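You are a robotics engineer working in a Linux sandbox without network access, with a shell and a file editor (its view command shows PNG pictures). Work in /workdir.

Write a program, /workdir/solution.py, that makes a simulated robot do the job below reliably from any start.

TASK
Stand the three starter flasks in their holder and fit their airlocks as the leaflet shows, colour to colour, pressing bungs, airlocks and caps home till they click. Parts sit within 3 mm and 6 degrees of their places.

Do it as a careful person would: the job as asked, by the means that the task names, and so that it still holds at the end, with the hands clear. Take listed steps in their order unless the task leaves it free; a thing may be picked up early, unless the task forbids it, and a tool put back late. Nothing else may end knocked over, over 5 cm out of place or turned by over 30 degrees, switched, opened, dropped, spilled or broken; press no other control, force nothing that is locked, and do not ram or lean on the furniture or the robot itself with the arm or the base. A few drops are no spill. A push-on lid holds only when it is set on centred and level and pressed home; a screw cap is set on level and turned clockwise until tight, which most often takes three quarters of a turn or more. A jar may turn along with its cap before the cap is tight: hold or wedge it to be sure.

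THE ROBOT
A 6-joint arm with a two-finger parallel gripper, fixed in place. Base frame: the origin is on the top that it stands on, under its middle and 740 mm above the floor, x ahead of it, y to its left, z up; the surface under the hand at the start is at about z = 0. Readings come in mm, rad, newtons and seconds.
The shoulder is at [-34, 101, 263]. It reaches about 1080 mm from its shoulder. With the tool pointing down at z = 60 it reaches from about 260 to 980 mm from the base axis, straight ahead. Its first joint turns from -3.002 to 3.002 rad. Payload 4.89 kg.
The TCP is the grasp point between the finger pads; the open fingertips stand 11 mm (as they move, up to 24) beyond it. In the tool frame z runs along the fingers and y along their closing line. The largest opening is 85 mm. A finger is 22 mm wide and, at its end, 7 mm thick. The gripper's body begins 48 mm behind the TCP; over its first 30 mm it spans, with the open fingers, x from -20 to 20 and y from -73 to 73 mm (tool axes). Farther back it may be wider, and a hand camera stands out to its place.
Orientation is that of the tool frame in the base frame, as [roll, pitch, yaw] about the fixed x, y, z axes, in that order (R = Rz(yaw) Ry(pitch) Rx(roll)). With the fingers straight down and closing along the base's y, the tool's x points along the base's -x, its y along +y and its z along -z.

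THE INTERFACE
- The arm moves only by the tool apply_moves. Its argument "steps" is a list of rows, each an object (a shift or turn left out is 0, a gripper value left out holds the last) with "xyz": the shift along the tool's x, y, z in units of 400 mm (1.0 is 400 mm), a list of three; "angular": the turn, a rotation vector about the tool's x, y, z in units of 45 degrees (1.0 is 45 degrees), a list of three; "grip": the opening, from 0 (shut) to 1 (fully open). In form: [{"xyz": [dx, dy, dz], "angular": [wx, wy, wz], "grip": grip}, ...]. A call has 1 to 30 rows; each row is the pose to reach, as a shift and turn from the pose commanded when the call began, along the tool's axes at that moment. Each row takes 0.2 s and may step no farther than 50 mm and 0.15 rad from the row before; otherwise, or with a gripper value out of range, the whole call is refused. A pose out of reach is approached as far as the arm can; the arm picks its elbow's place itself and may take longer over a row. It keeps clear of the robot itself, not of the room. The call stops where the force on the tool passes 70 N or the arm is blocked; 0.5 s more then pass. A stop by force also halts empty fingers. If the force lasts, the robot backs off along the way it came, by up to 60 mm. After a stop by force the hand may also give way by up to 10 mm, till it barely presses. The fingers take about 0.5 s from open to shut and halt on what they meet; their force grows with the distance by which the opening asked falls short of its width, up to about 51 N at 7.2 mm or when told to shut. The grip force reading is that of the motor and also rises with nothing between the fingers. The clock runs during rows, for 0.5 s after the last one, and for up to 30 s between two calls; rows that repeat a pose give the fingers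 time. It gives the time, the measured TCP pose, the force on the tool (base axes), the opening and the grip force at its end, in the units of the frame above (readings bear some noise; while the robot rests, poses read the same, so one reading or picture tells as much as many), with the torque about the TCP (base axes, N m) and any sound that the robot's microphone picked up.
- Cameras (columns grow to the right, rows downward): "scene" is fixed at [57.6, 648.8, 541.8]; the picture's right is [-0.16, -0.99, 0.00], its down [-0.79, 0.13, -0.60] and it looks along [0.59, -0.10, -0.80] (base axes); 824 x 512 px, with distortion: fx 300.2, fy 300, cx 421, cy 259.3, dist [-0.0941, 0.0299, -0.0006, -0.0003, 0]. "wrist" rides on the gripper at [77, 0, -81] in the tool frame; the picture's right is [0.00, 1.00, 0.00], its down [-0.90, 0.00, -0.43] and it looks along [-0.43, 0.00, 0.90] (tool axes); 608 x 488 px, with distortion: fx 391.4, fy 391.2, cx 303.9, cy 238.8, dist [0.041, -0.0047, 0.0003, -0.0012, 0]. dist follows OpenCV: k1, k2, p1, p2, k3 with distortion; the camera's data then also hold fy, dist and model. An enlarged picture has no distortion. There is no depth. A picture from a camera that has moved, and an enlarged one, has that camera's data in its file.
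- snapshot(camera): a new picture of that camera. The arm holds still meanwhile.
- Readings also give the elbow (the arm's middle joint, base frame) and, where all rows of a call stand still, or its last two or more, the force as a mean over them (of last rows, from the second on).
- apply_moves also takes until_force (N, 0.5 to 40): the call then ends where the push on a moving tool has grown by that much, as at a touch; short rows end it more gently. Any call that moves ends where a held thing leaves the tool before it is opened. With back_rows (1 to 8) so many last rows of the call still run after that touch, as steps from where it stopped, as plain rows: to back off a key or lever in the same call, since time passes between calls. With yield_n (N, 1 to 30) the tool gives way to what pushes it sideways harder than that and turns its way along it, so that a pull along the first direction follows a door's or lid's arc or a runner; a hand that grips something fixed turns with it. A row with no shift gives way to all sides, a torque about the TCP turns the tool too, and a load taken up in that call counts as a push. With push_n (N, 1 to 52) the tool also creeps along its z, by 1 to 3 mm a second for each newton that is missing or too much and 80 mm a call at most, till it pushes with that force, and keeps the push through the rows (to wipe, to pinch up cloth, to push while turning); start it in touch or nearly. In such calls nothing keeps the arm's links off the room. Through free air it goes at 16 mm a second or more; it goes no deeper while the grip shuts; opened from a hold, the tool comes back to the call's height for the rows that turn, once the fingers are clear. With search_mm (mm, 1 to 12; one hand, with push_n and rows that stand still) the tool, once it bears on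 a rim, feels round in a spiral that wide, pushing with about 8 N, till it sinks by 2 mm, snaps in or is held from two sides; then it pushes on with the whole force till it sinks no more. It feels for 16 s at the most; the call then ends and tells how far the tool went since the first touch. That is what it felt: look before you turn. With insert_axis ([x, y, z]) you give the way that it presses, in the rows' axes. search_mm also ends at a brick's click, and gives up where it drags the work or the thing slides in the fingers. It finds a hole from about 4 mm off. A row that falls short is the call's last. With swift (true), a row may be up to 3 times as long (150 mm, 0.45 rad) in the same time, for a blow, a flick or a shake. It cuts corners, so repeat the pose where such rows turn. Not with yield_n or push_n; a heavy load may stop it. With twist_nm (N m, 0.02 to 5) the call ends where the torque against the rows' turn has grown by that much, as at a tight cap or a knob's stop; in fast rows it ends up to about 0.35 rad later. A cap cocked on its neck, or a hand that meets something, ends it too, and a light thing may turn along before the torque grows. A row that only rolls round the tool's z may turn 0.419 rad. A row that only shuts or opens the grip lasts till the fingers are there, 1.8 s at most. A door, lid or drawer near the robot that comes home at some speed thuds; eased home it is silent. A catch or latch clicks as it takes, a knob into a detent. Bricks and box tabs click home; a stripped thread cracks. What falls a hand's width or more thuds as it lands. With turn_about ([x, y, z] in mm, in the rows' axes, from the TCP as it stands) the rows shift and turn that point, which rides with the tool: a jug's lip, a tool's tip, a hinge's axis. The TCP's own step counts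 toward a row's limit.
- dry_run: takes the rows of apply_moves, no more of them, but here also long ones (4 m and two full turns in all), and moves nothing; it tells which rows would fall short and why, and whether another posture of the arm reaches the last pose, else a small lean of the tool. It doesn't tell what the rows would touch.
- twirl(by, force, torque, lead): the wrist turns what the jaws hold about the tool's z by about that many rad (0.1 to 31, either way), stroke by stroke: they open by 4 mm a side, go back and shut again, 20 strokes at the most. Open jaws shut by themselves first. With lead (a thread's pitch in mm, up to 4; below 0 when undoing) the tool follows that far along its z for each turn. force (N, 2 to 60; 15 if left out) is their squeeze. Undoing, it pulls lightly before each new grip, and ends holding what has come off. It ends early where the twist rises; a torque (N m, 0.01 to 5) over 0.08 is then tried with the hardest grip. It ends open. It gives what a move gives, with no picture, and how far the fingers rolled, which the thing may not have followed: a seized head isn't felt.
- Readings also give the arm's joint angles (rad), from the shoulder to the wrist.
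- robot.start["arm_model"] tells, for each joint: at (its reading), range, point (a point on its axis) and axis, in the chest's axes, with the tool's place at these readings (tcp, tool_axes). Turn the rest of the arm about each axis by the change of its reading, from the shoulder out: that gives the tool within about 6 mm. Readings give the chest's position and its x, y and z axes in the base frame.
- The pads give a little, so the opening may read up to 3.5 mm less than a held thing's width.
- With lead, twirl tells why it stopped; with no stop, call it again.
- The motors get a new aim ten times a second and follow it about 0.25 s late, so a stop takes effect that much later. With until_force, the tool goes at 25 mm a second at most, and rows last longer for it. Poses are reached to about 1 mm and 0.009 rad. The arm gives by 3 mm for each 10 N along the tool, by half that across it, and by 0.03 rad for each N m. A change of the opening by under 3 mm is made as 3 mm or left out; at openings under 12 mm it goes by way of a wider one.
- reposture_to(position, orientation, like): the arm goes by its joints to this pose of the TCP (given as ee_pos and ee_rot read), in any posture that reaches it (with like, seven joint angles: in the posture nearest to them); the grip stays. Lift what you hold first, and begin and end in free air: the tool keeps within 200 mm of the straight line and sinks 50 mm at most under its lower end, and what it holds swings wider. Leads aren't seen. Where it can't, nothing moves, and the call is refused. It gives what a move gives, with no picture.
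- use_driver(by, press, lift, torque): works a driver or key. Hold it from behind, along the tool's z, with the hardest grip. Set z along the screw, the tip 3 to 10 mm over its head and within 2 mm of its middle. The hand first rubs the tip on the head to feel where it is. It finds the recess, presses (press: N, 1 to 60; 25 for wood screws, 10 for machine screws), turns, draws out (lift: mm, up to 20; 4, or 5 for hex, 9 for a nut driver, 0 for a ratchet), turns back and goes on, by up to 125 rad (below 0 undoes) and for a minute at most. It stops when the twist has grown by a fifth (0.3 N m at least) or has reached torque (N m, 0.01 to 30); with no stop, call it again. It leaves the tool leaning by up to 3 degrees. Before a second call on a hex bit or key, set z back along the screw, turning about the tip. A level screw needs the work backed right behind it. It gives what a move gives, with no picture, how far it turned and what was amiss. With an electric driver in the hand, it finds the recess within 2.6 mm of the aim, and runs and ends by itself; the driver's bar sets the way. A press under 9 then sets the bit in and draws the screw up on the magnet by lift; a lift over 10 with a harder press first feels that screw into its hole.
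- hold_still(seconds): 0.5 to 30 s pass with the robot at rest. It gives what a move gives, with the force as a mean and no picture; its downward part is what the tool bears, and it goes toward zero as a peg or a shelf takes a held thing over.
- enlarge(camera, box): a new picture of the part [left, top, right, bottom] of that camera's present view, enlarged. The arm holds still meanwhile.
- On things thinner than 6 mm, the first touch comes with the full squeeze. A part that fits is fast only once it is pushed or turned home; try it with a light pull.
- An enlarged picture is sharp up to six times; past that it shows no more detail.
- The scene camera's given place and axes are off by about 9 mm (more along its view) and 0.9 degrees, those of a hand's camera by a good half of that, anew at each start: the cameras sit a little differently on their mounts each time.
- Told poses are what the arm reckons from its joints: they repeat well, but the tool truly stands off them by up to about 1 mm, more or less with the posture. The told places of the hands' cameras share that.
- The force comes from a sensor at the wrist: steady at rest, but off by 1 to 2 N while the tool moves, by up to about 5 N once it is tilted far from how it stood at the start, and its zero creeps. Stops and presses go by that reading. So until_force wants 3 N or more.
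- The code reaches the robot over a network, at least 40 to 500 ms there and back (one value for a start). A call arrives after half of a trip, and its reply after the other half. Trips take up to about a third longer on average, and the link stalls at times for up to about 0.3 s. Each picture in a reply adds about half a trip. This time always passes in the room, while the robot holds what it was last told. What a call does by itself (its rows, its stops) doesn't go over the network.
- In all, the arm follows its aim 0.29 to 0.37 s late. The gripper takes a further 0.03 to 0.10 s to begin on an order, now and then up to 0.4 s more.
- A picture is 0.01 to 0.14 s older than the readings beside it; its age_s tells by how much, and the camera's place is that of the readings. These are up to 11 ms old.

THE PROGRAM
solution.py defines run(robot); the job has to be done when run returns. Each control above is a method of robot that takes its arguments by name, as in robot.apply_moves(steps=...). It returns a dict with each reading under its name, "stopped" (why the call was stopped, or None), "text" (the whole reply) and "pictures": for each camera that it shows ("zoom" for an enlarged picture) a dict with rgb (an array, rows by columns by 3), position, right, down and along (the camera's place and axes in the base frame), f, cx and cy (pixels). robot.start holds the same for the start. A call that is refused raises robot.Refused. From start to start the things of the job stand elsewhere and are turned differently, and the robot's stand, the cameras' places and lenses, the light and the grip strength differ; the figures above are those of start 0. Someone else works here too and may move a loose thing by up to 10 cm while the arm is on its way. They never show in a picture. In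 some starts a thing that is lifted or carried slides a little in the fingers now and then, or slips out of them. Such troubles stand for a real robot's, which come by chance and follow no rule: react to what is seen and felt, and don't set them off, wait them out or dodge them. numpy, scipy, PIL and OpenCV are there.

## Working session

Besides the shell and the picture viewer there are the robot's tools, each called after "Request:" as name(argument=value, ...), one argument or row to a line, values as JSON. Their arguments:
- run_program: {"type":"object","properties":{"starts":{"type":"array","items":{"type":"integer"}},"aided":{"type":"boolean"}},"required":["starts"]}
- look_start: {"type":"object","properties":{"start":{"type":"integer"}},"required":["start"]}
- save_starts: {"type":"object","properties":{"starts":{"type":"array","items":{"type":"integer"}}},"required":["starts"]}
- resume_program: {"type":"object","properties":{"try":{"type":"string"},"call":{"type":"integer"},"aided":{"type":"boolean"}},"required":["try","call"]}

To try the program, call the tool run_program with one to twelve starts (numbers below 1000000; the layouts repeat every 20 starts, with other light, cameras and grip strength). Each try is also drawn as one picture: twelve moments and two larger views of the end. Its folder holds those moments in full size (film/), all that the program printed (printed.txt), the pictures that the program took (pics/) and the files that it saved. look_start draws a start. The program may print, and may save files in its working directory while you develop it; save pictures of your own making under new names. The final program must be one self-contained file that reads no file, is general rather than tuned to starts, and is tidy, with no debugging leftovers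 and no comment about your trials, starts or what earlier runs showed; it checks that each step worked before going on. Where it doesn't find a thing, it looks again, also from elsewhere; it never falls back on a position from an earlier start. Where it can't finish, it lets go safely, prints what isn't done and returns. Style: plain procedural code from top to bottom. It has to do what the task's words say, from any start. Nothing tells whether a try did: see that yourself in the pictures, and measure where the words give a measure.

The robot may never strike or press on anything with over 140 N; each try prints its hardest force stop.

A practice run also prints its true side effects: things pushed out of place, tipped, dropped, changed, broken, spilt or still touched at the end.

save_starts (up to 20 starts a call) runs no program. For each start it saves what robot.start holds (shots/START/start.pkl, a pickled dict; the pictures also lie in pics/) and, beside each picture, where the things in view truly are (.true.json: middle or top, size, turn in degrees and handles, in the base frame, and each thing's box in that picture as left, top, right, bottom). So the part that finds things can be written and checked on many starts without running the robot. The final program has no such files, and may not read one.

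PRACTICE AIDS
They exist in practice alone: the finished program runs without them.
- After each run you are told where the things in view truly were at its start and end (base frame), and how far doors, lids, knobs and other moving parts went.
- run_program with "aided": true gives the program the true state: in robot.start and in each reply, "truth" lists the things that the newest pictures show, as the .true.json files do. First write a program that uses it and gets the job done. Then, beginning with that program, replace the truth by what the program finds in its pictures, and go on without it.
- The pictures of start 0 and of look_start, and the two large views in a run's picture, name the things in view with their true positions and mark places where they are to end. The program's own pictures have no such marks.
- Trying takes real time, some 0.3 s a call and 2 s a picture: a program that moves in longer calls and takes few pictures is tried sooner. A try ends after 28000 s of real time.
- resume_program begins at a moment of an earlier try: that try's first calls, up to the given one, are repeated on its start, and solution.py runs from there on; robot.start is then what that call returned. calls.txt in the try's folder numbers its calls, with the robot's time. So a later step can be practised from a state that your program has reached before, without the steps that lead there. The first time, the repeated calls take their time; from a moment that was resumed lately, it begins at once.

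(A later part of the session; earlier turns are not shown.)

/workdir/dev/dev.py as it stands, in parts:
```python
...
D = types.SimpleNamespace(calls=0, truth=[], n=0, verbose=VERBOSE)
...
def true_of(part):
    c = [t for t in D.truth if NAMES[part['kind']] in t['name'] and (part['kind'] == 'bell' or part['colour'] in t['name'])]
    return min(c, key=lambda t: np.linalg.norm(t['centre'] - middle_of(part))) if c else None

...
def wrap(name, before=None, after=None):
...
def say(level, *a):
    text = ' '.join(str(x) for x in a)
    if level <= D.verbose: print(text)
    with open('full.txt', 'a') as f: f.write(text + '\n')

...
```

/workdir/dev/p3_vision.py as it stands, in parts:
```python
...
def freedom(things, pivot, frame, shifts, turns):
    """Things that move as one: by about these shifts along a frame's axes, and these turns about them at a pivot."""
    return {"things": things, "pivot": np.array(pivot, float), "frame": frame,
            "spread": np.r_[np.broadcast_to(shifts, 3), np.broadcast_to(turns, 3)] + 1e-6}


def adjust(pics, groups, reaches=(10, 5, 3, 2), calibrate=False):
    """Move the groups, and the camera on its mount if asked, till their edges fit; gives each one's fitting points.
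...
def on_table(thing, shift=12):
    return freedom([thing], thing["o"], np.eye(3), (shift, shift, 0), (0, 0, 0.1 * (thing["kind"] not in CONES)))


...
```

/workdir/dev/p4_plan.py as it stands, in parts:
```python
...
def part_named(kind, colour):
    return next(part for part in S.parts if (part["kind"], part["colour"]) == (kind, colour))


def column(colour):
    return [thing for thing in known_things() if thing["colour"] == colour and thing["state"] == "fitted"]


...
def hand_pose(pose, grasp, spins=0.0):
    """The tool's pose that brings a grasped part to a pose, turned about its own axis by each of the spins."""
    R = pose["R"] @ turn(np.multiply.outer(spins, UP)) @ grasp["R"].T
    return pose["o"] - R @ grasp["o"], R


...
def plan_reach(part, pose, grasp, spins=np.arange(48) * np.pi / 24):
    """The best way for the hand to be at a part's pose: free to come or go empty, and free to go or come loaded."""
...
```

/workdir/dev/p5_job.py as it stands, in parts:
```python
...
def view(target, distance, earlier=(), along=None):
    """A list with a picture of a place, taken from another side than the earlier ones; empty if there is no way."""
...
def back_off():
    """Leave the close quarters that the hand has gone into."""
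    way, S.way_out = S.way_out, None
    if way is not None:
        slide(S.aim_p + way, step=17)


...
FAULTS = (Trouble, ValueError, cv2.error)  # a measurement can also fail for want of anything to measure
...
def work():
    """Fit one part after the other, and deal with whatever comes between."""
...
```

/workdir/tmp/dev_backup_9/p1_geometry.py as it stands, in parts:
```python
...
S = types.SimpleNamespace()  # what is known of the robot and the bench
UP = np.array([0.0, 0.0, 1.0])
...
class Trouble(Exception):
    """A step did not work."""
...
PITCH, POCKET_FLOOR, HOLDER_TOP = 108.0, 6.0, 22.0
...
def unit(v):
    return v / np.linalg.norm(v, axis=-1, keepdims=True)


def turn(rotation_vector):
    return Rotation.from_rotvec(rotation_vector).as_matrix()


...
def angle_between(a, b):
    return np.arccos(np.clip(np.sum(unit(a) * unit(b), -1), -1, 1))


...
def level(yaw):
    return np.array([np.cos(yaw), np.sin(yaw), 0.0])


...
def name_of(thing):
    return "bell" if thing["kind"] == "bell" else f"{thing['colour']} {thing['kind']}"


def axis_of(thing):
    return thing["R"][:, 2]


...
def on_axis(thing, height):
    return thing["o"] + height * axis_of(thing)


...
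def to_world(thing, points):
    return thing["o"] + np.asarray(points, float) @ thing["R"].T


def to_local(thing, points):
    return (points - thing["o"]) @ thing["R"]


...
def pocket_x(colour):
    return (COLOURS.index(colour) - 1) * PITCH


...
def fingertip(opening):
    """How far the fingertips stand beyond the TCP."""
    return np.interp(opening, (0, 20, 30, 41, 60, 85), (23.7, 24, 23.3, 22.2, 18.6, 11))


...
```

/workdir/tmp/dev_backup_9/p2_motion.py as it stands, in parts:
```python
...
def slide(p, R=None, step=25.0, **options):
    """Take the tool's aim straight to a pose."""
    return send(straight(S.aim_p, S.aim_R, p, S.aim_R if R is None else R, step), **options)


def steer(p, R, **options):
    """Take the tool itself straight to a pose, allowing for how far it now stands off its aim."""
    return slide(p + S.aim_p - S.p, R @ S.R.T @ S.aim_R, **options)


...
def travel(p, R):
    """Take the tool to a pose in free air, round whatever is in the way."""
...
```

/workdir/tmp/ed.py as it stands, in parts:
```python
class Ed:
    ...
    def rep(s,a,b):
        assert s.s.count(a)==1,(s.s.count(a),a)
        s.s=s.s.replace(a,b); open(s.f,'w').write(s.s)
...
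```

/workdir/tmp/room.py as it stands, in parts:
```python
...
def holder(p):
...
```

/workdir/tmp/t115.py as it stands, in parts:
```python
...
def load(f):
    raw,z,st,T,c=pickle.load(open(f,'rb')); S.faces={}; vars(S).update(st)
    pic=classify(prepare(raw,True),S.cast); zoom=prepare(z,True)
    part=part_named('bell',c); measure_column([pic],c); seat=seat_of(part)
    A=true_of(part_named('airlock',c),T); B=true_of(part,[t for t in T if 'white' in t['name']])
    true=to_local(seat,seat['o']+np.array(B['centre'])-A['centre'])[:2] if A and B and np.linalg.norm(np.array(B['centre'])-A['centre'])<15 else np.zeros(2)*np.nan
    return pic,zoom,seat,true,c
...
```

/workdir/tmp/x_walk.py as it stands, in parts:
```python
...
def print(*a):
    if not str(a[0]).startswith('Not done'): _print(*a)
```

```bash
cd /workdir && ls -lt --time-style=+%H:%M tmp/*.py | head -90 | awk '{printf "%s %s  ", $6,$7}'; echo; for f in t110 t112 t57 x_scan2 x_ramp x_tuck; do echo "--- $f"; cat tmp/$f.py; done
```

```text
12:37 tmp/t128.py  12:36 tmp/t127.py  12:36 tmp/t126.py  12:36 tmp/t125.py  12:36 tmp/t124.py  12:36 tmp/t123.py  12:34 tmp/t122.py  12:33 tmp/t121.py  12:33 tmp/t120.py  12:15 tmp/x_empty.py  12:04 tmp/t116.py  12:04 tmp/x_walk.py  11:36 tmp/t115.py  11:23 tmp/x_top.py  11:15 tmp/x_nudge.py  11:15 tmp/t114.py  11:01 tmp/t113.py  10:56 tmp/t112.py  10:55 tmp/t111.py  10:55 tmp/t110.py  10:49 tmp/x_wall.py  10:44 tmp/x_fall2.py  10:35 tmp/x_fall.py  10:14 tmp/final_090.py  09:53 tmp/t107.py  09:52 tmp/t106.py  09:30 tmp/t105.py  09:30 tmp/e105.py  09:29 tmp/t104.py  09:15 tmp/e104.py  09:15 tmp/t103.py  08:57 tmp/x_surv.py  08:57 tmp/e103.py  08:57 tmp/t102.py  08:55 tmp/t101.py  08:34 tmp/x_ramp.py  08:02 tmp/x_oor.py  07:33 tmp/x_drop.py  07:33 tmp/t100.py  07:10 tmp/t99.py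  07:09 tmp/t98.py  04:23 tmp/t97.py  04:22 tmp/t96.py  04:22 tmp/t95.py  03:41 tmp/t94.py  03:41 tmp/t93.py  03:40 tmp/t92.py  03:38 tmp/t91.py  03:38 tmp/t90.py  03:38 tmp/t89.py  02:48 tmp/t88.py  02:47 tmp/e_fix.py  02:46 tmp/t87.py  02:44 tmp/t86.py  02:44 tmp/t85.py  01:36 tmp/t71.py  01:36 tmp/e91.py  01:35 tmp/t84.py  01:34 tmp/t83.py  01:34 tmp/e90.py  01:34 tmp/t82.py  01:33 tmp/t81.py  01:33 tmp/t80.py  01:31 tmp/t72.py  00:53 tmp/x_stress.py  00:38 tmp/x_rock.py  00:07 tmp/t26.py  00:04 tmp/t70.py  23:57 tmp/t67.py  23:55 tmp/t66.py  23:55 tmp/t65.py  23:54 tmp/t64.py  23:49 tmp/t63.py  23:47 tmp/x_text.py  23:46 tmp/t62.py  23:25 tmp/t61.py  22:51 tmp/t60.py  22:46 tmp/t59.py  22:45 tmp/t58.py  22:45 tmp/t57.py  22:43 tmp/t56.py  21:53 tmp/t55.py  21:52 tmp/t54.py  21:52 tmp/t53.py  21:51 tmp/t52.py  21:51 tmp/t51.py  21:50 tmp/t50.py  21:37 tmp/x_yellow.py  21:22 tmp/x_tuck.py  20:50 tmp/x_scan2.py  
--- t110
import pickle,glob,sys,numpy as np,os
np.set_printoptions(precision=2,suppress=True,linewidth=200)
rows=[]
for d in sorted(sum([glob.glob('/workdir/runs/'+g) for g in sys.argv[1:]],[])):
    ps=sorted(glob.glob(d+'/log/p*.pkl'))
    if not ps: continue
    raw,st,truth=pickle.load(open(ps[-1],'rb'))
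    T={t['name']:t for t in truth}
    H=st['holder']
    def col(c): 
        try: return [T[f'{c} {n}'] for n in ('taped flask','bung','banded airlock','dust cap')]
        except KeyError: return None
    y,b,r=col('yellow'),col('blue'),col('red')
    if y is None or y[-1]['centre'][2]<200: continue
    rows.append(dict(run=os.path.basename(d),Ho=H['o'],HR=H['R'],y=np.array([t['centre'] for t in y],float),yaw=y[0]['yaw'],ft=[t['foot_top_z'] for t in y],tilt=y[0]['tilt'],
       b=np.array(b[0]['centre'],float) if b and b[-1]['centre'][2]>200 else None, r=np.array(r[0]['centre'],float) if r and r[-1]['centre'][2]>200 else None))
pickle.dump(rows,open('/workdir/tmp/yel.pkl','wb'))
print(len(rows)); print(truth[0])
--- t112
import pickle,numpy as np
np.set_printoptions(precision=2,suppress=True,linewidth=200)
rows=pickle.load(open('/workdir/tmp/yel.pkl','rb'))
C={1:(490.0,-192.8),0:(490.0,-192.6),2:(-759.7,257.1),3:(340.6,257.6)}
hs=np.array([70,136,171,215.]); A=np.c_[np.ones(4),hs]
out=[]
for r in rows:
    q=int(round(np.arctan2(r['HR'][1,0],r['HR'][0,0])/(np.pi/2)))%4; a=q*np.pi/2
    R=np.array([[np.cos(a),-np.sin(a),0],[np.sin(a),np.cos(a),0],[0,0,1]])
    c=np.array(C[q]); c=c+np.round(((r['Ho']@R)[:2]-c)/50)*50
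    Y=(r['y']@R)[:,:2]-c
    b,s=np.linalg.lstsq(A,Y,rcond=None)[0]
    n=np.array([.7071,.7071]); m=np.array([.7071,-.7071])
    out.append(((r['yaw']-90*q)%22.5,b@n,b@m,np.degrees(s@n),np.degrees(s@m),np.degrees(np.hypot(*s)),r['y'][0,2],r['y'][1,2],r['ft'][0][0],r['ft'][0][1]))
out=np.array(sorted(out))
print('yaw a p tilt_n tilt_m tilt z zb foot top')
for lo,hi in ((0,8),(8,10),(10,12),(12,13.5),(13.5,15),(15,17),(17,23)):
    k=(out[:,0]>=lo)&(out[:,0]<hi)
    if k.any(): print(lo,hi,k.sum(),out[k].mean(0),'sd',out[k].std(0)[1:6])
--- t57
exec(open('/workdir/tmp/lib.py').read())
pic,T=load_pic('061_start77',155)
for p in (np.array([-47.6,715.7,32.]),):
    q=joints_for(p,S.R)[None]; print('q',q)
    links,_,R=arm_axes(q)
    pts=(SHOULDER + ARM_BALLS[:, :4] @ links)[0]
    for th in known_things():
        d=distance_to(th,pts)-ARM_BALLS[:,4]
        if d.min()<40: print(th['kind'],th['colour'],d.min().round(1),ARM_BALLS[d.argmin()],to_local(th,pts[d.argmin()]), np.sort(d)[:4])
    print('wall',(WALL-to_local(S.holder,pts)[:,1]-ARM_BALLS[:,4]).min(),elbow_room(q))
    print(clearance(q,42))
L=S.fixtures[0]; print(L['kind'],L['o'],np.degrees(yaw_of(L)),to_world(L,(0,148.5*np.sin(.47),148.5*np.cos(.47))))
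print([t for t in T if 'leaflet' in t['name']])
import glob
for run in sorted(glob.glob('runs/061_*')):
    cs=sorted(glob.glob(run+'/log/c*.pkl')); vars(S).update(pickle.load(open(cs[0],'rb')))
    tt=None
    for f in sorted(glob.glob(run+'/log/p*.pkl'))[:12]:
        for t in pickle.load(open(f,'rb'))[2]:
            if 'leaflet' in t['name']: tt=t
    L=S.fixtures[0]
    if tt: print(run,to_local(L,np.array(tt['centre'])),np.degrees(yaw_of(L)).round(1),tt['yaw'],tt.get('size'),tt['foot_top_z'],tt['tilt'])
--- x_scan2

def experiment():
    np.set_printoptions(precision=2)
    part = part_named('flask', 'yellow')
    H = S.holder
    pick_up(part, [seat_of(part)])
    n = np.array([0.707, 0.707, 0])
    for tilt, shift, depth, mode in ((4.3, 1.0, 4, 'free'), (2.5, 2.5, 2, 'free'), (0, 0, 0, 'free'), (2.5, 2.5, 2, 'touch'), (2.5, 1.0, 2, 'free'), (3.2, 4, 3, 'free'), (0, 0, 0, 'touch')):
        POCKET_FIT['yellow'] = (-shift * n + 2.6 * UP, np.radians(tilt) * np.cross(UP, n))
        seat, place = carry(part, seat_of(part))
        bring(seat, 21)
        bring(seat, 14)
        rest = S.force
        axis, pivot, p, R = axis_of(seat), S.held['o'], S.aim_p, S.aim_R
        yaw0 = true_of(part)['yaw']; R0 = S.R
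        take_picture(); yaw0 = true_of(part)['yaw']
        row = []
        for spin in np.radians(np.arange(-11, 12, 2.0)):
            twist = turn(spin * axis)
            turned, lifted = pivot + twist @ (p - pivot), S.aim_p + (p - S.aim_p) @ axis * axis
            poses = [(lifted, S.aim_R)] * 2 + straight(lifted, S.aim_R, turned, twist @ R, 20)
            if mode == 'free':
                send(poses + [(turned + (h - 14) * axis, twist @ R) for h in (14, 7, 2, -depth, -depth)])
            else:
                send(poses)
                slide(turned - 20 * axis, until_force=4)
            o = to_local(H, part['o'])
            row.append(((yaw0 + np.degrees(spin) - 90) % 22.5, height_over(seat), (S.force - rest) @ axis, o @ n, np.degrees(axis_of(part) @ H['R'] @ n)))
        slide(S.aim_p + 25 * axis)
        take_picture()
        row = np.array(row)
        c = np.linalg.lstsq(np.c_[np.ones(12), np.cos(16 * np.radians(row[:, 0])), np.sin(16 * np.radians(row[:, 0]))], row[:, 1], rcond=None)
        say(0, tilt, shift, depth, mode, 'slip', true_of(part)['yaw'] - yaw0 - 11, 'amp %.2f best %.1f rms %.2f' % (np.hypot(*c[0][1:]), np.degrees(np.arctan2(-c[0][2], -c[0][1])) / 16 % 22.5, np.sqrt(c[1][0] / 9)))
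        for r in row.T: say(0, '   ', r.round(1))
--- x_ramp

def experiment():
    part = part_named('bell', 'blue')
    rng = np.random.default_rng(1)
    g = grasps_for(part, HOLDS['bell'][:1])[0]
    spins = np.arange(24) * np.pi / 12
    b = part_named('airlock', 'yellow')
    P, RR = hand_pose(dict(b, o=on_axis(b, 130)), g, spins); q = joints_for(P, RR)
    i = np.nanargmin(np.where(in_range(q), abs(q[:, 5]), np.nan))
    tp, tR = P[i], RR[i]
    travel(tp + 30 * UP, tR); slide(tp)
    show = lambda R: tuple((1000 * turn_vector(S.R @ R.T)).round().astype(int).tolist())
    out = []
    for k in range(14):
        send([(tp + 4 * UP, turn(0.03 * unit(rng.normal(size=3))) @ tR), (tp, tR)]); out.append(show(tR))
    print('tilt excursion', *out)
    out = []
    for k in range(14):
        R = turn(rng.normal(size=3) * 0.005) @ tR
        send([(tp + 4 * UP, turn((0.025, 0.025, 0.025)) @ R), (tp, R)]); out.append((show(tR), show(R)))
    print('scattered aims', *out)
    out = []
    for k in range(14):
        R = turn(0.03 * k * tR[:, 2]) @ tR
        send([(tp, R)]); out.append(show(R))
    print('spins', *out)
    out = []
    for k in range(14):
        send([(tp + rng.normal(size=3) * 3, R)]); out.append(show(R))
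    print('shifts', *out)
--- x_tuck

def experiment():
    np.set_printoptions(precision=2)
    part = part_named('flask', 'yellow')
    H = S.holder
    HOLDS['flask'] = [(35, 105, 14, (0,), 0)]
    pick_up(part, [seat_of(part)])
    n = H['R'] @ np.array([0.707, 0.707, 0])
    POCKET_FIT['yellow'] = ((-1.1, -1.1, 2.7), (-0.055, 0.055, 0))
    seat, place = carry(part, seat_of(part))
    def spin_by(a):
        T = turn(a * axis_of(part))
        slide(part['o'] + T @ (S.aim_p - part['o']), T @ S.aim_R)
    cur = np.arctan2(np.cross(S.R[:, 1], n) @ UP, S.R[:, 1] @ n)
    cur = (cur + np.pi / 2) % np.pi - np.pi / 2
    spin_by(cur)
    take_picture()
    spin_by(np.radians((13.5 - (true_of(part)['yaw'] - 90) + 11.25) % 22.5 - 11.25 - 3))
    look_at_load(part, seat)
    centre = to_world(H, (0, 0, 6))
    for k in range(4):
        bring(seat, 21)
        rest, T0 = S.force, np.array(S.reply['torque'])
        bring(seat, 3)
        off_p, off_R = S.aim_p - S.p, S.R.T @ S.aim_R
        def go(base, top, z, tag):
            axis = unit(135 * UP + (top - base) * n)
            R = align(axis_of(part), axis) @ S.R
            slide(centre + base * n + z * UP - R @ S.grasp['o'] + off_p, R @ off_R)
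            take_picture(); t = true_of(part)
            F, T = S.force - rest, np.array(S.reply['torque']) - T0
            say(0, k, tag, (base, top, z), 'bottom %.2f %.2f' % ((part['o'] - centre) @ n, (part['o'] - centre)[2]), 'tilt %.2f' % np.degrees(axis_of(part) @ n), 'F %.1f %.1f' % (F @ n, F[2]), 'T %.2f' % (T @ np.cross(UP, n)), 'w', S.width, 'true', to_local(H, np.array(t['centre'])).round(1), t['tilt'], t['foot_top_z'], (t['yaw'] - 90) % 22.5)
        go(2, 9, 4, 'a'); go(6, 9, 4, 'b'); go(6, 8, 0, 'c'); go(7, 6, -2, 'd'); go(8, 3, -4, 'e'); go(8, 0, -5, 'f'); go(0, 6, 2, 'g')
        slide(S.aim_p + 30 * UP)
        spin_by(np.radians(2))
        look_at_load(part, seat)
```

```bash
cd /workdir && python tmp/t110.py '06[89]*' '07[0-4]*' '08[689]*' '099*' '103*' | head -1; python tmp/t112.py; cat tmp/t113.py; cat tmp/t111.py | head -30
```

```text
85
yaw a p tilt_n tilt_m tilt z zb foot top
0 8 1 [  5.5   -3.98  -0.17   5.32   0.89   5.39  79.   145.     4.   154.  ] sd [0. 0. 0. 0. 0.]
8 10 1 [  8.5   -1.4    0.88   4.39   0.61   4.43  79.   145.     4.   153.  ] sd [0. 0. 0. 0. 0.]
10 12 1 [ 11.    -0.73  -0.76   4.47   1.17   4.62  79.   145.     4.   153.  ] sd [0. 0. 0. 0. 0.]
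12 13.5 10 [ 12.75  -2.11   0.55   4.49   0.88   4.62  78.7  144.     4.3  152.7 ] sd [0.57 0.28 0.16 0.69 0.17]
13.5 15 64 [ 13.87  -1.7    0.81   4.39   0.5    4.44  78.03 144.     4.55 152.44] sd [0.73 0.53 0.2  0.48 0.18]
15 17 8 [ 15.19  -1.99   1.     4.6    0.15   4.61  78.5  144.     4.5  152.38] sd [0.79 0.55 0.14 0.29 0.13]
exec(open('/workdir/tmp/lib.py').read())
import glob,json
reset()
ims=[]
for run in sorted(glob.glob('runs/09[01]_*')):
    fs=sorted(glob.glob(run+'/pics/*_wrist.json'))
    j=json.load(open(fs[-14])); im=cv2.imread(fs[-14].replace('.json','.png'))
    R=np.array([j['right'],j['down'],j['along']]).T@S.camera_axes
    print(run[5:],fs[-14][-15:],np.array(j['position'])-R@S.camera_place,'closing yaw',round(np.degrees(np.arctan2(R[1,1],R[0,1])))%180,'z',R[:,2])
    c=im[150:350,204:404].copy(); cv2.putText(c,run[-4:],(2,12),0,0.45,(0,0,255)); ims.append(c)
mont(ims,6)
import pickle,numpy as np
np.set_printoptions(precision=2,suppress=True,linewidth=200)
rows=pickle.load(open('/workdir/tmp/yel.pkl','rb'))
G={}
for r in rows:
    q=int(round(np.arctan2(r['HR'][1,0],r['HR'][0,0])/(np.pi/2)))%4
    r['q']=q; a=q*np.pi/2; r['R']=np.array([[np.cos(a),-np.sin(a),0],[np.sin(a),np.cos(a),0],[0,0,1]])
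    loc=r['Ho']@r['R']
    G.setdefault(q,[]).append(r)
for q,rs in G.items():
    L=np.array([r['Ho']@r['R'] for r in rs]); base=L[0]+np.round((L-L[0])/50)*50-L[0]+L[0]
    res=(L-L[0])-np.round((L-L[0])/50)*50+L[0]
    print(q,len(rs),'holder est mod50',res.mean(0),res.std(0),'yaw',np.degrees(np.mean([np.arctan2((r['R'].T@r['HR'])[1,0],(r['R'].T@r['HR'])[0,0]) for r in rs])))
    for r,l in zip(rs,L): r['off']=np.round((l-L[0])/50)*50
    for k,dx in (('b',108),('r',-108)):
        B=np.array([r[k]@r['R']-r['off']-(dx,0,0) for r in rs if r[k] is not None]); print('   ',k,B.mean(0),B.std(0))
    Y=np.array([r['y']@r['R']-r['off'] for r in rs]); print('    y',Y.mean(0).tolist())
```

```bash
cd /workdir && for x in x_probe x_scan x_scan2 x_tuck x_rock x_press x_press2 x_h33; do k=$(sed -n '4,8p' tmp/$x.py | awk 'length>40' | head -1); echo "$x: $(grep -lF -- "$k" runs/*/solution.py | xargs -n1 dirname | xargs -n1 basename | tr '\n' ' ' | cut -c1-150)"; done; cat tmp/x_probe.py | head -40
```

```text
x_probe: 052_start48 
x_scan: 055_start48 
x_scan2: 057_start48 
x_tuck: 058_start48 
x_rock: 054_start48 067_start123 
x_press: 053_start48 
x_press2: 054_start48 067_start123 
x_h33: 047_start33 048_start33 

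def experiment():
    np.set_printoptions(precision=2)
    part = min([p for p in S.parts if p['kind'] == 'bell'], key=lambda p: abs(np.linalg.norm(p['o'][:2]) - 750))
    HOLDS['bell'] = [(18, 0, (0,), 0)]
    H = S.holder
    pick_up(part, [dict(part, o=to_world(H, (0, 0, 30)))])
    out = []
    for colour in ('yellow', 'red', 'blue'):
        c = to_world(H, (pocket_x(colour), 0, 0))
        goal = dict(part, o=c + 30 * UP, R=np.eye(3), state='loose')
        carry(part, goal)
        S.way_out = None
        for z, n in ((8.5, 32), (18.5, 16)) if colour == 'yellow' else ((8.5, 32),):
            bring(dict(goal, o=c + z * UP), 10, 0)
            for a in np.arange(n) * 2 * np.pi / n:
                d = H['R'] @ level(a)
                R = S.aim_R
                slide(S.aim_p + c + z * UP + 25 * d - part['o'])
                rest = S.force
                slide(S.aim_p + 12 * d, step=1.5, until_force=3)
                p = to_local(H, part['o']) - (pocket_x(colour), 0, 0)
                F = (S.force - rest) @ H['R']
                out.append((colour, z, a, *p, *F))
                say(1, colour, z, round(np.degrees(a)), p, 'r %.2f' % (np.hypot(*p[:2]) + 11), F)
        slide(S.aim_p + c + 10 * UP - part['o'])
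        slide(S.aim_p + 60 * UP)
    pickle.dump(out, open('probe.pkl', 'wb'))
```

```bash
cd /workdir && python - <<'EOF'
import pickle,numpy as np
out=pickle.load(open('runs/052_start48/probe.pkl','rb'))
for c,z in (('yellow',8.5),('yellow',18.5),('red',8.5),('blue',8.5)):
    print(c,z,' '.join('%d:%.1f'%(np.degrees(np.arctan2(o[4],o[3]))%360,np.hypot(o[3],o[4])+11) for o in out if o[0]==c and o[1]==z))
EOF
cut -c1-200 runs/055_start48/printed.txt | tail -32
```

```text
yellow 8.5 359:44.5 11:45.0 22:45.0 33:42.6 46:41.7 57:42.1 66:43.3 78:46.5 90:45.7 101:46.3 111:46.0 123:43.1 135:42.4 146:42.9 158:44.3 167:45.5 179:44.9 191:45.3 202:42.3 214:41.2 224:41.2 236:42.2 248:45.2 257:44.5 269:43.7 281:44.4 293:46.7 302:43.1 315:41.6 327:41.8 337:43.0 348:45.1
yellow 18.5 359:44.5 22:45.0 46:41.7 67:43.5 88:45.9 112:45.2 135:42.2 158:45.2 178:44.8 202:42.5 225:41.2 247:44.9 269:43.8 293:46.6 314:42.3 337:43.9
red 8.5 359:44.5 12:45.5 21:44.6 33:43.5 45:43.9 57:45.6 67:47.5 78:46.1 89:45.5 101:46.1 112:47.7 123:44.4 134:43.3 147:43.4 157:44.7 168:45.5 179:44.9 192:45.6 201:47.4 214:48.7 224:48.2 236:47.3 246:46.2 259:44.0 270:43.7 281:44.0 292:45.7 302:47.8 315:48.0 325:48.5 337:47.4 349:45.3
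blue 8.5 0:44.4 10:44.8 22:47.0 32:44.8 44:43.6 56:43.8 67:45.9 78:46.5 88:46.0 101:46.7 111:45.9 124:43.7 134:43.4 146:44.0 157:47.0 168:45.0 180:44.6 191:45.2 201:42.9 213:42.0 225:42.2 236:43.9 246:47.0 258:44.7 271:44.1 280:44.6 292:43.4 303:42.0 314:41.5 327:42.9 337:45.5 347:45.2
1 2 yaw 14.5 h 0.26 axis [2.74 3.  ] 4.06 mid [ 3.3   3.07 77.88] true [ 2.5  3.5 78. ] 5 [5.0, 152.0]
1 3 yaw 15.5 h 0.47 axis [2.73 3.36] 4.33 mid [ 3.31  3.26 78.64] true [ 2.5  3.5 78. ] 5 [5.0, 152.0]
1 4 yaw 17.5 h 0.95 axis [3.19 2.78] 4.24 mid [ 3.51  2.69 78.41] true [ 3.5  2.5 79. ] 5 [5.0, 152.0]
1 5 yaw 18.5 h 0.49 axis [2.85 3.17] 4.26 mid [ 3.35  3.12 78.23] true [ 2.5  3.5 79. ] 5 [5.0, 152.0]
1 6 yaw 19.5 h 0.68 axis [3.12 2.95] 4.29 mid [ 3.26  2.74 78.32] true [ 2.5  2.5 79. ] 5 [5.0, 152.0]
1 7 yaw 21.5 h 1.21 axis [3.02 3.13] 4.35 mid [ 3.18  2.87 78.83] true [ 2.5  2.5 79. ] 5 [6.0, 153.0]
1 8 yaw 0.0 h 1.06 axis [3.14 3.5 ] 4.70 mid [ 3.11  3.2  79.61] true [ 2.5  3.5 80. ] 5 [6.0, 153.0]
1 9 yaw 1.0 h 1.67 axis [2.92 3.16] 4.30 mid [ 2.9   2.7  79.71] true [ 2.5  2.5 80. ] 5 [6.0, 153.0]
1 10 yaw 3.0 h 1.57 axis [3.23 3.37] 4.67 mid [ 3.23  2.83 79.6 ] true [ 2.5  2.5 80. ] 5 [6.0, 153.0]
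1 11 yaw 4.0 h 1.47 axis [3.17 3.11] 4.44 mid [ 3.02  2.71 79.85] true [ 2.5  2.5 79. ] 5 [6.0, 153.0]
1 12 yaw 6.0 h 0.91 axis [3.17 3.4 ] 4.65 mid [ 2.88  3.19 78.8 ] true [ 2.5  3.5 79. ] 5 [6.0, 153.0]
1 13 yaw 7.0 h 0.78 axis [3.18 2.86] 4.27 mid [ 2.85  2.75 78.38] true [ 2.5  2.5 79. ] 5 [5.0, 153.0]
1 14 yaw 9.0 h 0.71 axis [3.45 2.86] 4.49 mid [ 3.21  3.14 78.79] true [ 2.5  2.5 79. ] 5 [5.0, 153.0]
1 15 yaw 10.0 h 0.52 axis [3.17 2.94] 4.32 mid [ 3.32  3.04 78.73] true [ 2.5  2.5 79. ] 5 [5.0, 153.0]
1 16 yaw 11.0 h 0.17 axis [3.12 2.95] 4.30 mid [ 3.37  2.87 78.51] true [ 2.5  3.5 79. ] 5 [5.0, 152.0]
-1 0 yaw 11.0 h 2.23 axis [-3.6  -4.81] 6.01 mid [-3.16 -4.42 80.32] true [-3.5 -4.5 79. ] 6 [5.0, 153.0]
-1 1 yaw 9.0 h 2.75 axis [-3.2  -5.95] 6.76 mid [-2.01 -5.16 80.53] true [-2.5 -5.5 80. ] 7 [4.0, 155.0]
-1 2 yaw 5.0 h 2.09 axis [-6.35 -4.18] 7.61 mid [-5.28 -3.13 79.72] true [-5.5 -2.5 80. ] 8 [3.0, 156.0]
-1 3 yaw 3.0 h 5.60 axis [-1.38 -3.57] 3.83 mid [-1.04 -2.14 83.7 ] true [-1.5 -2.5 82. ] 4 [8.0, 156.0]
-1 4 yaw 1.0 h 3.02 axis [-4.23 -4.54] 6.21 mid [-3.73 -4.28 81.01] true [-3.5 -4.5 80. ] 7 [5.0, 155.0]
-1 5 yaw 20.5 h 3.64 axis [-3.69 -5.14] 6.33 mid [-2.89 -4.61 80.63] true [-3.5 -4.5 79. ] 7 [4.0, 155.0]
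-1 6 yaw 18.5 h 3.08 axis [-4.3 -4.3] 6.08 mid [-3.04 -3.8  80.98] true [-3.5 -4.5 79. ] 6 [4.0, 154.0]
-1 7 yaw 1.0 h 2.31 axis [-4.04 -4.41] 5.98 mid [-3.34 -3.68 80.7 ] true [-3.5 -3.5 80. ] 6 [6.0, 154.0]
-1 8 yaw 18.5 h -12.46 axis [-0.46 -2.01] 2.06 mid [-4.22  0.29 66.87] true [-3.5 -4.5 79. ] 6 [4.0, 154.0]
-1 9 yaw 15.5 h -12.93 axis [-2.68 -2.55] 3.70 mid [-5.8  -0.92 66.09] true [-3.5 -3.5 79. ] 6 [5.0, 154.0]
-1 10 yaw 14.5 h -13.29 axis [-2.4  -3.74] 4.44 mid [-5.04 -1.08 65.56] true [-3.5 -3.5 79. ] 6 [4.0, 154.0]
-1 11 yaw 15.5 h -13.13 axis [-2.57 -2.77] 3.78 mid [-4.58 -1.85 66.27] true [  6.5 -11.5  82. ] 12 [2.0, 161.0]
-1 12 yaw 17.5 h -12.53 axis [-3.18 -3.15] 4.47 mid [-2.45 -0.67 66.46] true [ 12.4 -15.5  83. ] 18 [3.0, 163.0]
-1 13 yaw 17.5 h -9.59 axis [-3.24 -2.67] 4.20 mid [-3.03 -0.79 70.48] true [ 26.4 -20.5  83. ] 31 [-3.0, 169.0]
-1 14 yaw 16.5 h 20.51 axis [-3.2  -3.04] 4.42 mid [-3.51 -2.22 98.34] true [ 17.5 -13.5  83. ] 23 [0.0, 167.0]
-1 15 yaw 15.5 h -1.02 axis [-2.47 -1.96] 3.16 mid [-4.66  2.33 76.98] true [ 17.5 -14.5  83. ] 23 [0.0, 167.0]
-1 16 yaw 13.5 h 9.14 axis [-3.14 -2.43] 3.97 mid [-3.98  0.46 87.29] true [ 19.5 -11.5  84. ] 21 [-2.0, 169.0]
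```

```bash
cd /workdir && awk '/== fit red flask/,/done/' runs/103_start1095/full.txt | cut -c1-170 | head -24; cat tmp/ed.py; cat tmp/x_walk.py
```

```text
== fit red flask red call 71 t 158.0 cpu 46
  plan red flask: lean -0 lowest 113 cost 0+6 open 53 away [-0. -0. 70.]
    72 t162.8 n6  p [443.9 386.7 204.9] off [-0.2  0.6 -0.9] F [-1.   0.2 -0.2] T [-0.05, -0.12, 0.01] w 53.2  
  look 73: moved 0 [red flask est [444.1 386.1  70. ] tilt 0.0 err [ 0.1  0.1 -0. ] true tilt 0 z [0.0, 140.0]]
    74 t164.1 n2  p [443.8 387.1 171. ] off [-0.3  2.  -0.6] F [0.1 0.1 0.4] T [-0.04, 0.02, 0.02] w 53.2  
    75 t166.2 n2 {'until_force': 8} p [443.2 385.5 135.9] off [-1.2  1.4 -0.5] F [-0.2 -0.2  0.3] T [0.01, -0.02, 0.02] w 53.2  
    76 t167.6 n1  p [443.2 385.5 136.2] off [-1.2  1.4 -0.2] F [-1.  -0.9  0.6] T [-0.06, 0.01, 0.02] w 35.1  
    77 t169.0 n3  p [443.5 385.3 182. ] off [-0.9  1.2 -0.4] F [ 0.7 -0.4 -3.1] T [0.05, 0.11, 0.0] w 35.1 h [444.  385.5  45.8]  
    78 t172.2 n7  p [239.5 433.6 188.1] off [ 0.   0.8 -0.1] F [ 0.2 -0.3 -3. ] T [0.04, 0.04, 0.01] w 35.1 h [239.6 433.6  51.9]  
  load 79: shift [ 0.3 -0.2  0.5] turn [ 0. -0.  0.] [red flask est [239.3 433.7 121.3] tilt 0.1 err [ 0.3 -0.3 -0.7] true tilt 0 z [52.0, 192.0]]
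    80 t173.7 n2  p [239.9 431.9 163.7] off [ 0.1  0.  -0.2] F [-0.8 -0.3 -3.2] T [0.03, -0.11, 0.03] w 35.1 h [239.7 431.8  27. ]  
    81 t175.0 n2 {'until_force': 8} p [240.2 433.  154. ] off [0.5 0.1 0.1] F [-0.5 -0.3 -2.9] T [0.04, -0.06, 0.03] w 35.1 h [240.  432.9  17.3]  
    82 t175.9 n1  p [240.2 433.3 158.3] off [ 0.8  0.5 -0.2] F [ 0.   0.2 -3.6] T [-0.04, 0.0, 0.01] w 35.1 h [240.  433.2  21.6]  
    83 t179.0 n12  p [239.7 433.1 142.5] off [0.4 0.2 3. ] F [-1.1 -2.3  5.8] T [-0.03, -0.02, 0.02] w 35.1 h [239.4 432.9   5.8]  
    84 t181.9 n11  p [240.  433.1 142.4] off [0.6 0.3 2.9] F [ 0.6 -2.7  5.3] T [0.09, 0.16, 0.04] w 35.1 h [239.6 433.1   5.7]  
  settled 84 height -0.27
    85 t182.9 n1  p [239.8 433.  142.4] off [-0.2 -0.1  0. ] F [ 0.5 -0.4 -2.3] T [0.13, 0.1, 0.02] w 35.1 h [239.6 432.8   5.7]  
    86 t184.0 n1  p [239.9 433.1 142.5] off [-0.1  0.   0.1] F [ 0.2 -0.6  0.1] T [0.08, 0.05, 0.02] w 53.6  
    87 t185.7 n5  p [240.5 433.3 212.2] off [ 0.2  0.3 -0.2] F [-0.6  0.1  0.4] T [-0.02, -0.08, 0.0] w 53.6  
  done NO CLICK [red flask est [240.3 432.9  76. ] tilt 0.1 err [ 0.3 -0.1  0. ] true tilt 0 z [6.0, 146.0]]
class Ed:
    def __init__(s,f): s.f='/workdir/dev/'+f+'.py'; s.s=open(s.f).read()
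    def rep(s,a,b):
        assert s.s.count(a)==1,(s.s.count(a),a)
        s.s=s.s.replace(a,b); open(s.f,'w').write(s.s)
    def between(s,a,b,new):
        i=s.s.index(a); j=s.s.index(b,i) if b else len(s.s)
        s.s=s.s[:i]+new+s.s[j:]; open(s.f,'w').write(s.s)

_given_up = given_up
def given_up(part):
    return part['colour'] != 'yellow' or part['kind'] == 'cap' or _given_up(part)

def finish():
    part = part_named('bell', 'yellow')
    rng = np.random.default_rng(D.calls)
    out = []
    for trial in range(7):
        way = seat_of(part)['R'] @ level(rng.uniform(0, 7))
        for _ in range(4):
            off = bell_offset(part)
            if off is None or np.linalg.norm(off) > 3: break
            walk_bell(part, off, 2.7 * (unit(off) if np.linalg.norm(off) > 1 and _ else way))
        n = D.calls
        try: centre_bell(part)
        except Trouble as t: say(0, t); back_off()
        fl = true_of(part_named('flask', 'yellow')); a = true_of(part_named('airlock', 'yellow'))
        out.append((None if off is None else round(float(np.linalg.norm(off)), 1), D.calls - n, a and a['centre'][:2]))
    say(0, out)
    S.parts = []
_print = print
def print(*a):
    if not str(a[0]).startswith('Not done'): _print(*a)
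```

```bash
cd /workdir && cp -r dev tmp/dev_backup_10 && python - <<'EOF'
import sys; sys.path.insert(0,'/workdir/tmp')
from ed import Ed
e=Ed('p4_plan')
e.rep('''"bell": [(21.5, 33, 0, (0,), 0), (21.5, 33, 0, (12, 24, 36), 12), (21.5, 31, 3.5, (50, 65), 30)],''',
      '''"bell": [(21.5, 33, 0, (0,), 0), (21.5, 32, 0, (12,), 12), (21.5, 30, 0, (24, 36), 12), (21.5, 29, 3.5, (50, 65), 30)],''')
e.rep('''def free_spots(part):''','''def plan_push(flask, shift):
    """The best way to shift a flask with the shut fingers' tips, just above the holder: the tool's last pose, the
    direction of the push and the way off."""
    goal = dict(flask, o=flask["o"] + shift, R=np.array([unit(shift), np.cross(UP, unit(shift)), UP]).T)
    best = (np.inf,)
    for lean, roll, spin in itertools.product((0.35, 0.6, 0.85), (0, np.pi / 2, -np.pi / 2), (0, 0.5, -0.5)):
        axes, edge = turn([0, np.pi - lean, 0]) @ turn(roll * UP), 7 if roll else 11
        height = HOLDER_TOP - POCKET_FLOOR + 5 + 2 * edge * np.sin(lean)
        touch = np.array([-np.interp(height, (10, 59.5), (42.2, 29.2)), 0, height])
        tcp = touch - turn([0, np.pi - lean, 0]) @ (-edge, 0, fingertip(0))
        push = dict(flask, o=-tcp @ axes, R=axes.T, width=0)
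        way = plan_reach(flask, goal, push, np.array([spin]))
        if way is not None and (cost := way["cost"] + height + 40 * abs(spin)) < best[0]:
            best = cost, *hand_pose(goal, push, spin), turn(spin * UP) @ unit(shift), way["away"]
    if len(best) == 1:
        raise Trouble("there is no room to centre it")
    return best[1:]


def free_spots(part):''')
e=Ed('p1_geometry')
e.rep('import types\n','import itertools\nimport types\n')
e=Ed('p5_job')
e.rep('''def lower():''','''def flask_offset(flask):
    """How far a flask's foot stands off the middle of its pocket, seen against the holder in the same pictures."""
    pics = view(on_axis(flask, 40), 300)
    pics += view(on_axis(flask, 40), 300, pics)
    if not pics:
        raise Trouble("there is no place to look at it from")
    parts = freedom(column(flask["colour"]), flask["o"], np.eye(3), (2, 2, 0.2), (0.002, 0.002, 0))
    adjust(pics, [on_table(S.holder, 0.7), parts], (8, 4, 2, 2))
    return (flask["o"] - to_world(S.holder, (pocket_x(flask["colour"]), 0, 0))) * (1, 1, 0)


def centre_flask(flask):
    """Pressing parts onto a flask can shift it into a corner of its pocket: slide it back, each time a little farther."""
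    for attempt in range(5):
        offset = flask_offset(flask)
        if np.linalg.norm(offset) < 2.2:
            return
        p, R, way, away = plan_push(flask, -offset)
        start, S.opening = p - (np.linalg.norm(offset) + 3) * way, 0.0
        travel(start + away, R)
        steer(start + 0.3 * away, R, step=18)
        S.way_out = away
        if steer(start, R, until_force=4):
            steer(p + 0.7 * attempt * way, R, step=1, until_force=6)
        slide(S.aim_p - 3 * way, step=1)
        back_off()
    raise Trouble("it may stand off the middle of its pocket")


def lower():''')
e.rep('''def finish():''','''def true_up():
    """See to it that the flasks that stand plumb are still in the middle of their pockets."""
    for flask in S.parts:
        if (flask["kind"], flask["state"]) == ("flask", "fitted") and axis_of(flask)[2] > 0.999 and S.held is None:
            try:
                centre_flask(flask)
            except FAULTS as trouble:
                print(f"{name_of(flask)}: {trouble}")
                back_off()


def finish():''')
e.rep('''        work()
    except''','''        work()
        true_up()
    except''')
EOF
cat > tmp/t129.py <<'EOF'
exec(open('/workdir/tmp/lib.py').read())
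import glob,re
seen={}
for run in sorted(glob.glob('runs/*_start*'))[::-1]:
    if int(run[5:8])<73 or not os.path.exists(run+'/full.txt') or 'END' not in open(run+'/full.txt').read(): continue
    seen.setdefault(int(run.split('start')[1])%20,run)
for lay,run in sorted(seen.items()):
    raw,st,T=pickle.load(open(sorted(glob.glob(run+'/log/p*.pkl'))[-1],'rb')); S.faces={}; vars(S).update(st)
    out=[]; t=time.time()
    for c,angles in (('red',(0,45,90,135,180)),('blue',(225,270,315))):
        f=part_named('flask',c)
        if f['state']!='fitted': continue
        for a in angles:
            sh=S.holder['R']@level(np.radians(a))*3
            try:
                p,R,way,away=plan_push(f,sh)
                out.append('%s%d:%d/%d'%(c[0],a,np.degrees(angle_between(R[:,2],-UP)),np.degrees(angle_between(way,sh))))
            except Trouble: out.append('%s%d:NONE'%(c[0],a))
    print(lay,*out,round(time.time()-t,1))
EOF
python tmp/t129.py
```

```text
0 r0:20/28 r45:34/0 r90:34/0 r135:20/28 r180:NONE b225:20/0 b270:48/0 b315:48/28 2.8
1 r0:NONE r45:34/28 r90:34/0 r135:48/28 r180:NONE b225:20/0 b270:34/0 b315:34/28 3.2
2 r0:NONE r45:34/28 r90:20/0 r135:34/28 r180:NONE 1.9
3 r0:20/28 r45:34/0 r90:34/0 r135:20/28 r180:NONE b225:20/0 b270:48/0 b315:48/28 3.3
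4 r0:NONE r45:34/28 r90:34/0 r135:48/28 r180:NONE b225:20/0 b270:34/0 b315:34/28 3.7
5 r0:20/28 r45:34/0 r90:34/0 r135:34/28 r180:NONE b225:20/0 b270:48/0 b315:48/28 3.5
6 r0:20/28 r45:34/0 r90:34/0 r135:34/28 r180:NONE b225:20/0 b270:48/0 b315:48/28 2.9
7 r0:20/28 r45:20/0 r90:34/0 r135:34/28 r180:NONE b225:20/0 b270:48/0 b315:48/28 2.9
8 r0:34/28 r45:34/0 r90:34/0 r135:20/28 r180:NONE b225:34/28 b270:48/0 b315:34/28 4.0
9 r0:NONE r45:NONE r90:48/0 r135:48/28 r180:NONE b225:20/0 b270:34/0 b315:34/28 2.3
10 r0:20/28 r45:34/0 r90:34/0 r135:34/28 r180:NONE b225:20/0 b270:48/0 b315:48/28 2.5
11 r0:20/28 r45:34/0 r90:34/0 r135:20/28 r180:NONE b225:34/28 b270:48/0 b315:48/28 4.2
12 r0:48/28 r45:NONE r90:20/28 r135:34/0 r180:NONE b225:20/0 b270:48/0 b315:NONE 1.2
13 r0:34/28 r45:34/0 r90:20/0 r135:34/28 r180:NONE b225:34/28 b270:34/28 b315:34/28 2.9
14 r0:20/28 r45:20/0 r90:34/0 r135:34/28 r180:NONE b225:20/0 b270:48/0 b315:48/28 3.0
15 r0:34/28 r45:34/0 r90:34/0 r135:20/28 r180:NONE b225:20/0 b270:48/0 b315:34/28 3.2
16 r0:20/28 r45:34/0 r90:34/0 r135:34/28 r180:NONE b225:20/0 b270:48/0 b315:48/28 3.1
17 r0:20/28 r45:34/0 r90:34/0 r135:34/28 r180:NONE b225:20/0 b270:48/0 b315:48/28 2.9
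18 r0:20/28 r45:34/28 r90:34/0 r135:34/28 r180:NONE b225:20/0 b270:48/0 b315:48/28 2.7
19 r0:20/28 r45:34/0 r90:34/0 r135:34/28 r180:NONE b225:20/0 b270:48/0 b315:48/28 3.3
```

```bash
cd /workdir && sed -i 's/(0, np.pi \/ 2, -np.pi \/ 2), (0, 0.5, -0.5)):/(0, np.pi \/ 2, -np.pi \/ 2), 0.45 * np.arange(-2, 3)):/' dev/p4_plan.py && cat >> dev/dev.py <<'EOF'

def on_flask_offset(out, flask):
    t = true_of(flask); c = true_of(part_named('cap', flask['colour'])); b = true_of(dict(part_named('bell', flask['colour'])))
    say(1, '  FLASK', flask['colour'], D.calls, (out @ S.holder['R'])[:2], round(np.linalg.norm(out), 1), 'true', t and (to_local(S.holder, np.array(t['centre'])) - (pocket_x(flask['colour']), 0, 0))[:2], t and t['centre'], t and t['tilt'], 'bell', b and b['centre'])
wrap('flask_offset', after=on_flask_offset)
EOF
cat > tmp/x_push.py <<'EOF'

_true_up = true_up
def true_up():
    _true_up()
    flask = part_named('flask', 'red')
    if flask['state'] != 'fitted': return
    out = []
    for a in (225, 315, 235, 305):
        try:
            shift = S.holder['R'] @ level(np.radians(a)) * 3.8 - flask_offset(flask)
            p, R, way, away = plan_push(flask, shift)
            start, S.opening = p - (np.linalg.norm(shift) + 3) * way, 0.0
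            travel(start + away, R); steer(start + 0.3 * away, R, step=18); S.way_out = away
            if steer(start, R, until_force=4): steer(p + 1.0 * way, R, step=1, until_force=6)
            slide(S.aim_p - 3 * way, step=1); back_off()
            n = D.calls
            first = flask_offset(flask)
            centre_flask(flask)
            out.append(f"{a}: {np.linalg.norm(first):.1f} -> {np.linalg.norm(to_local(S.holder, flask['o'])[:2] - (-108, 0)):.1f} in {D.calls - n}")
        except Trouble as t:
            out.append(f"{a}: {t}"); back_off()
    say(0, *out)
EOF
./build.sh 0 "" tmp/x_push.py
```

```text
(no output)
```

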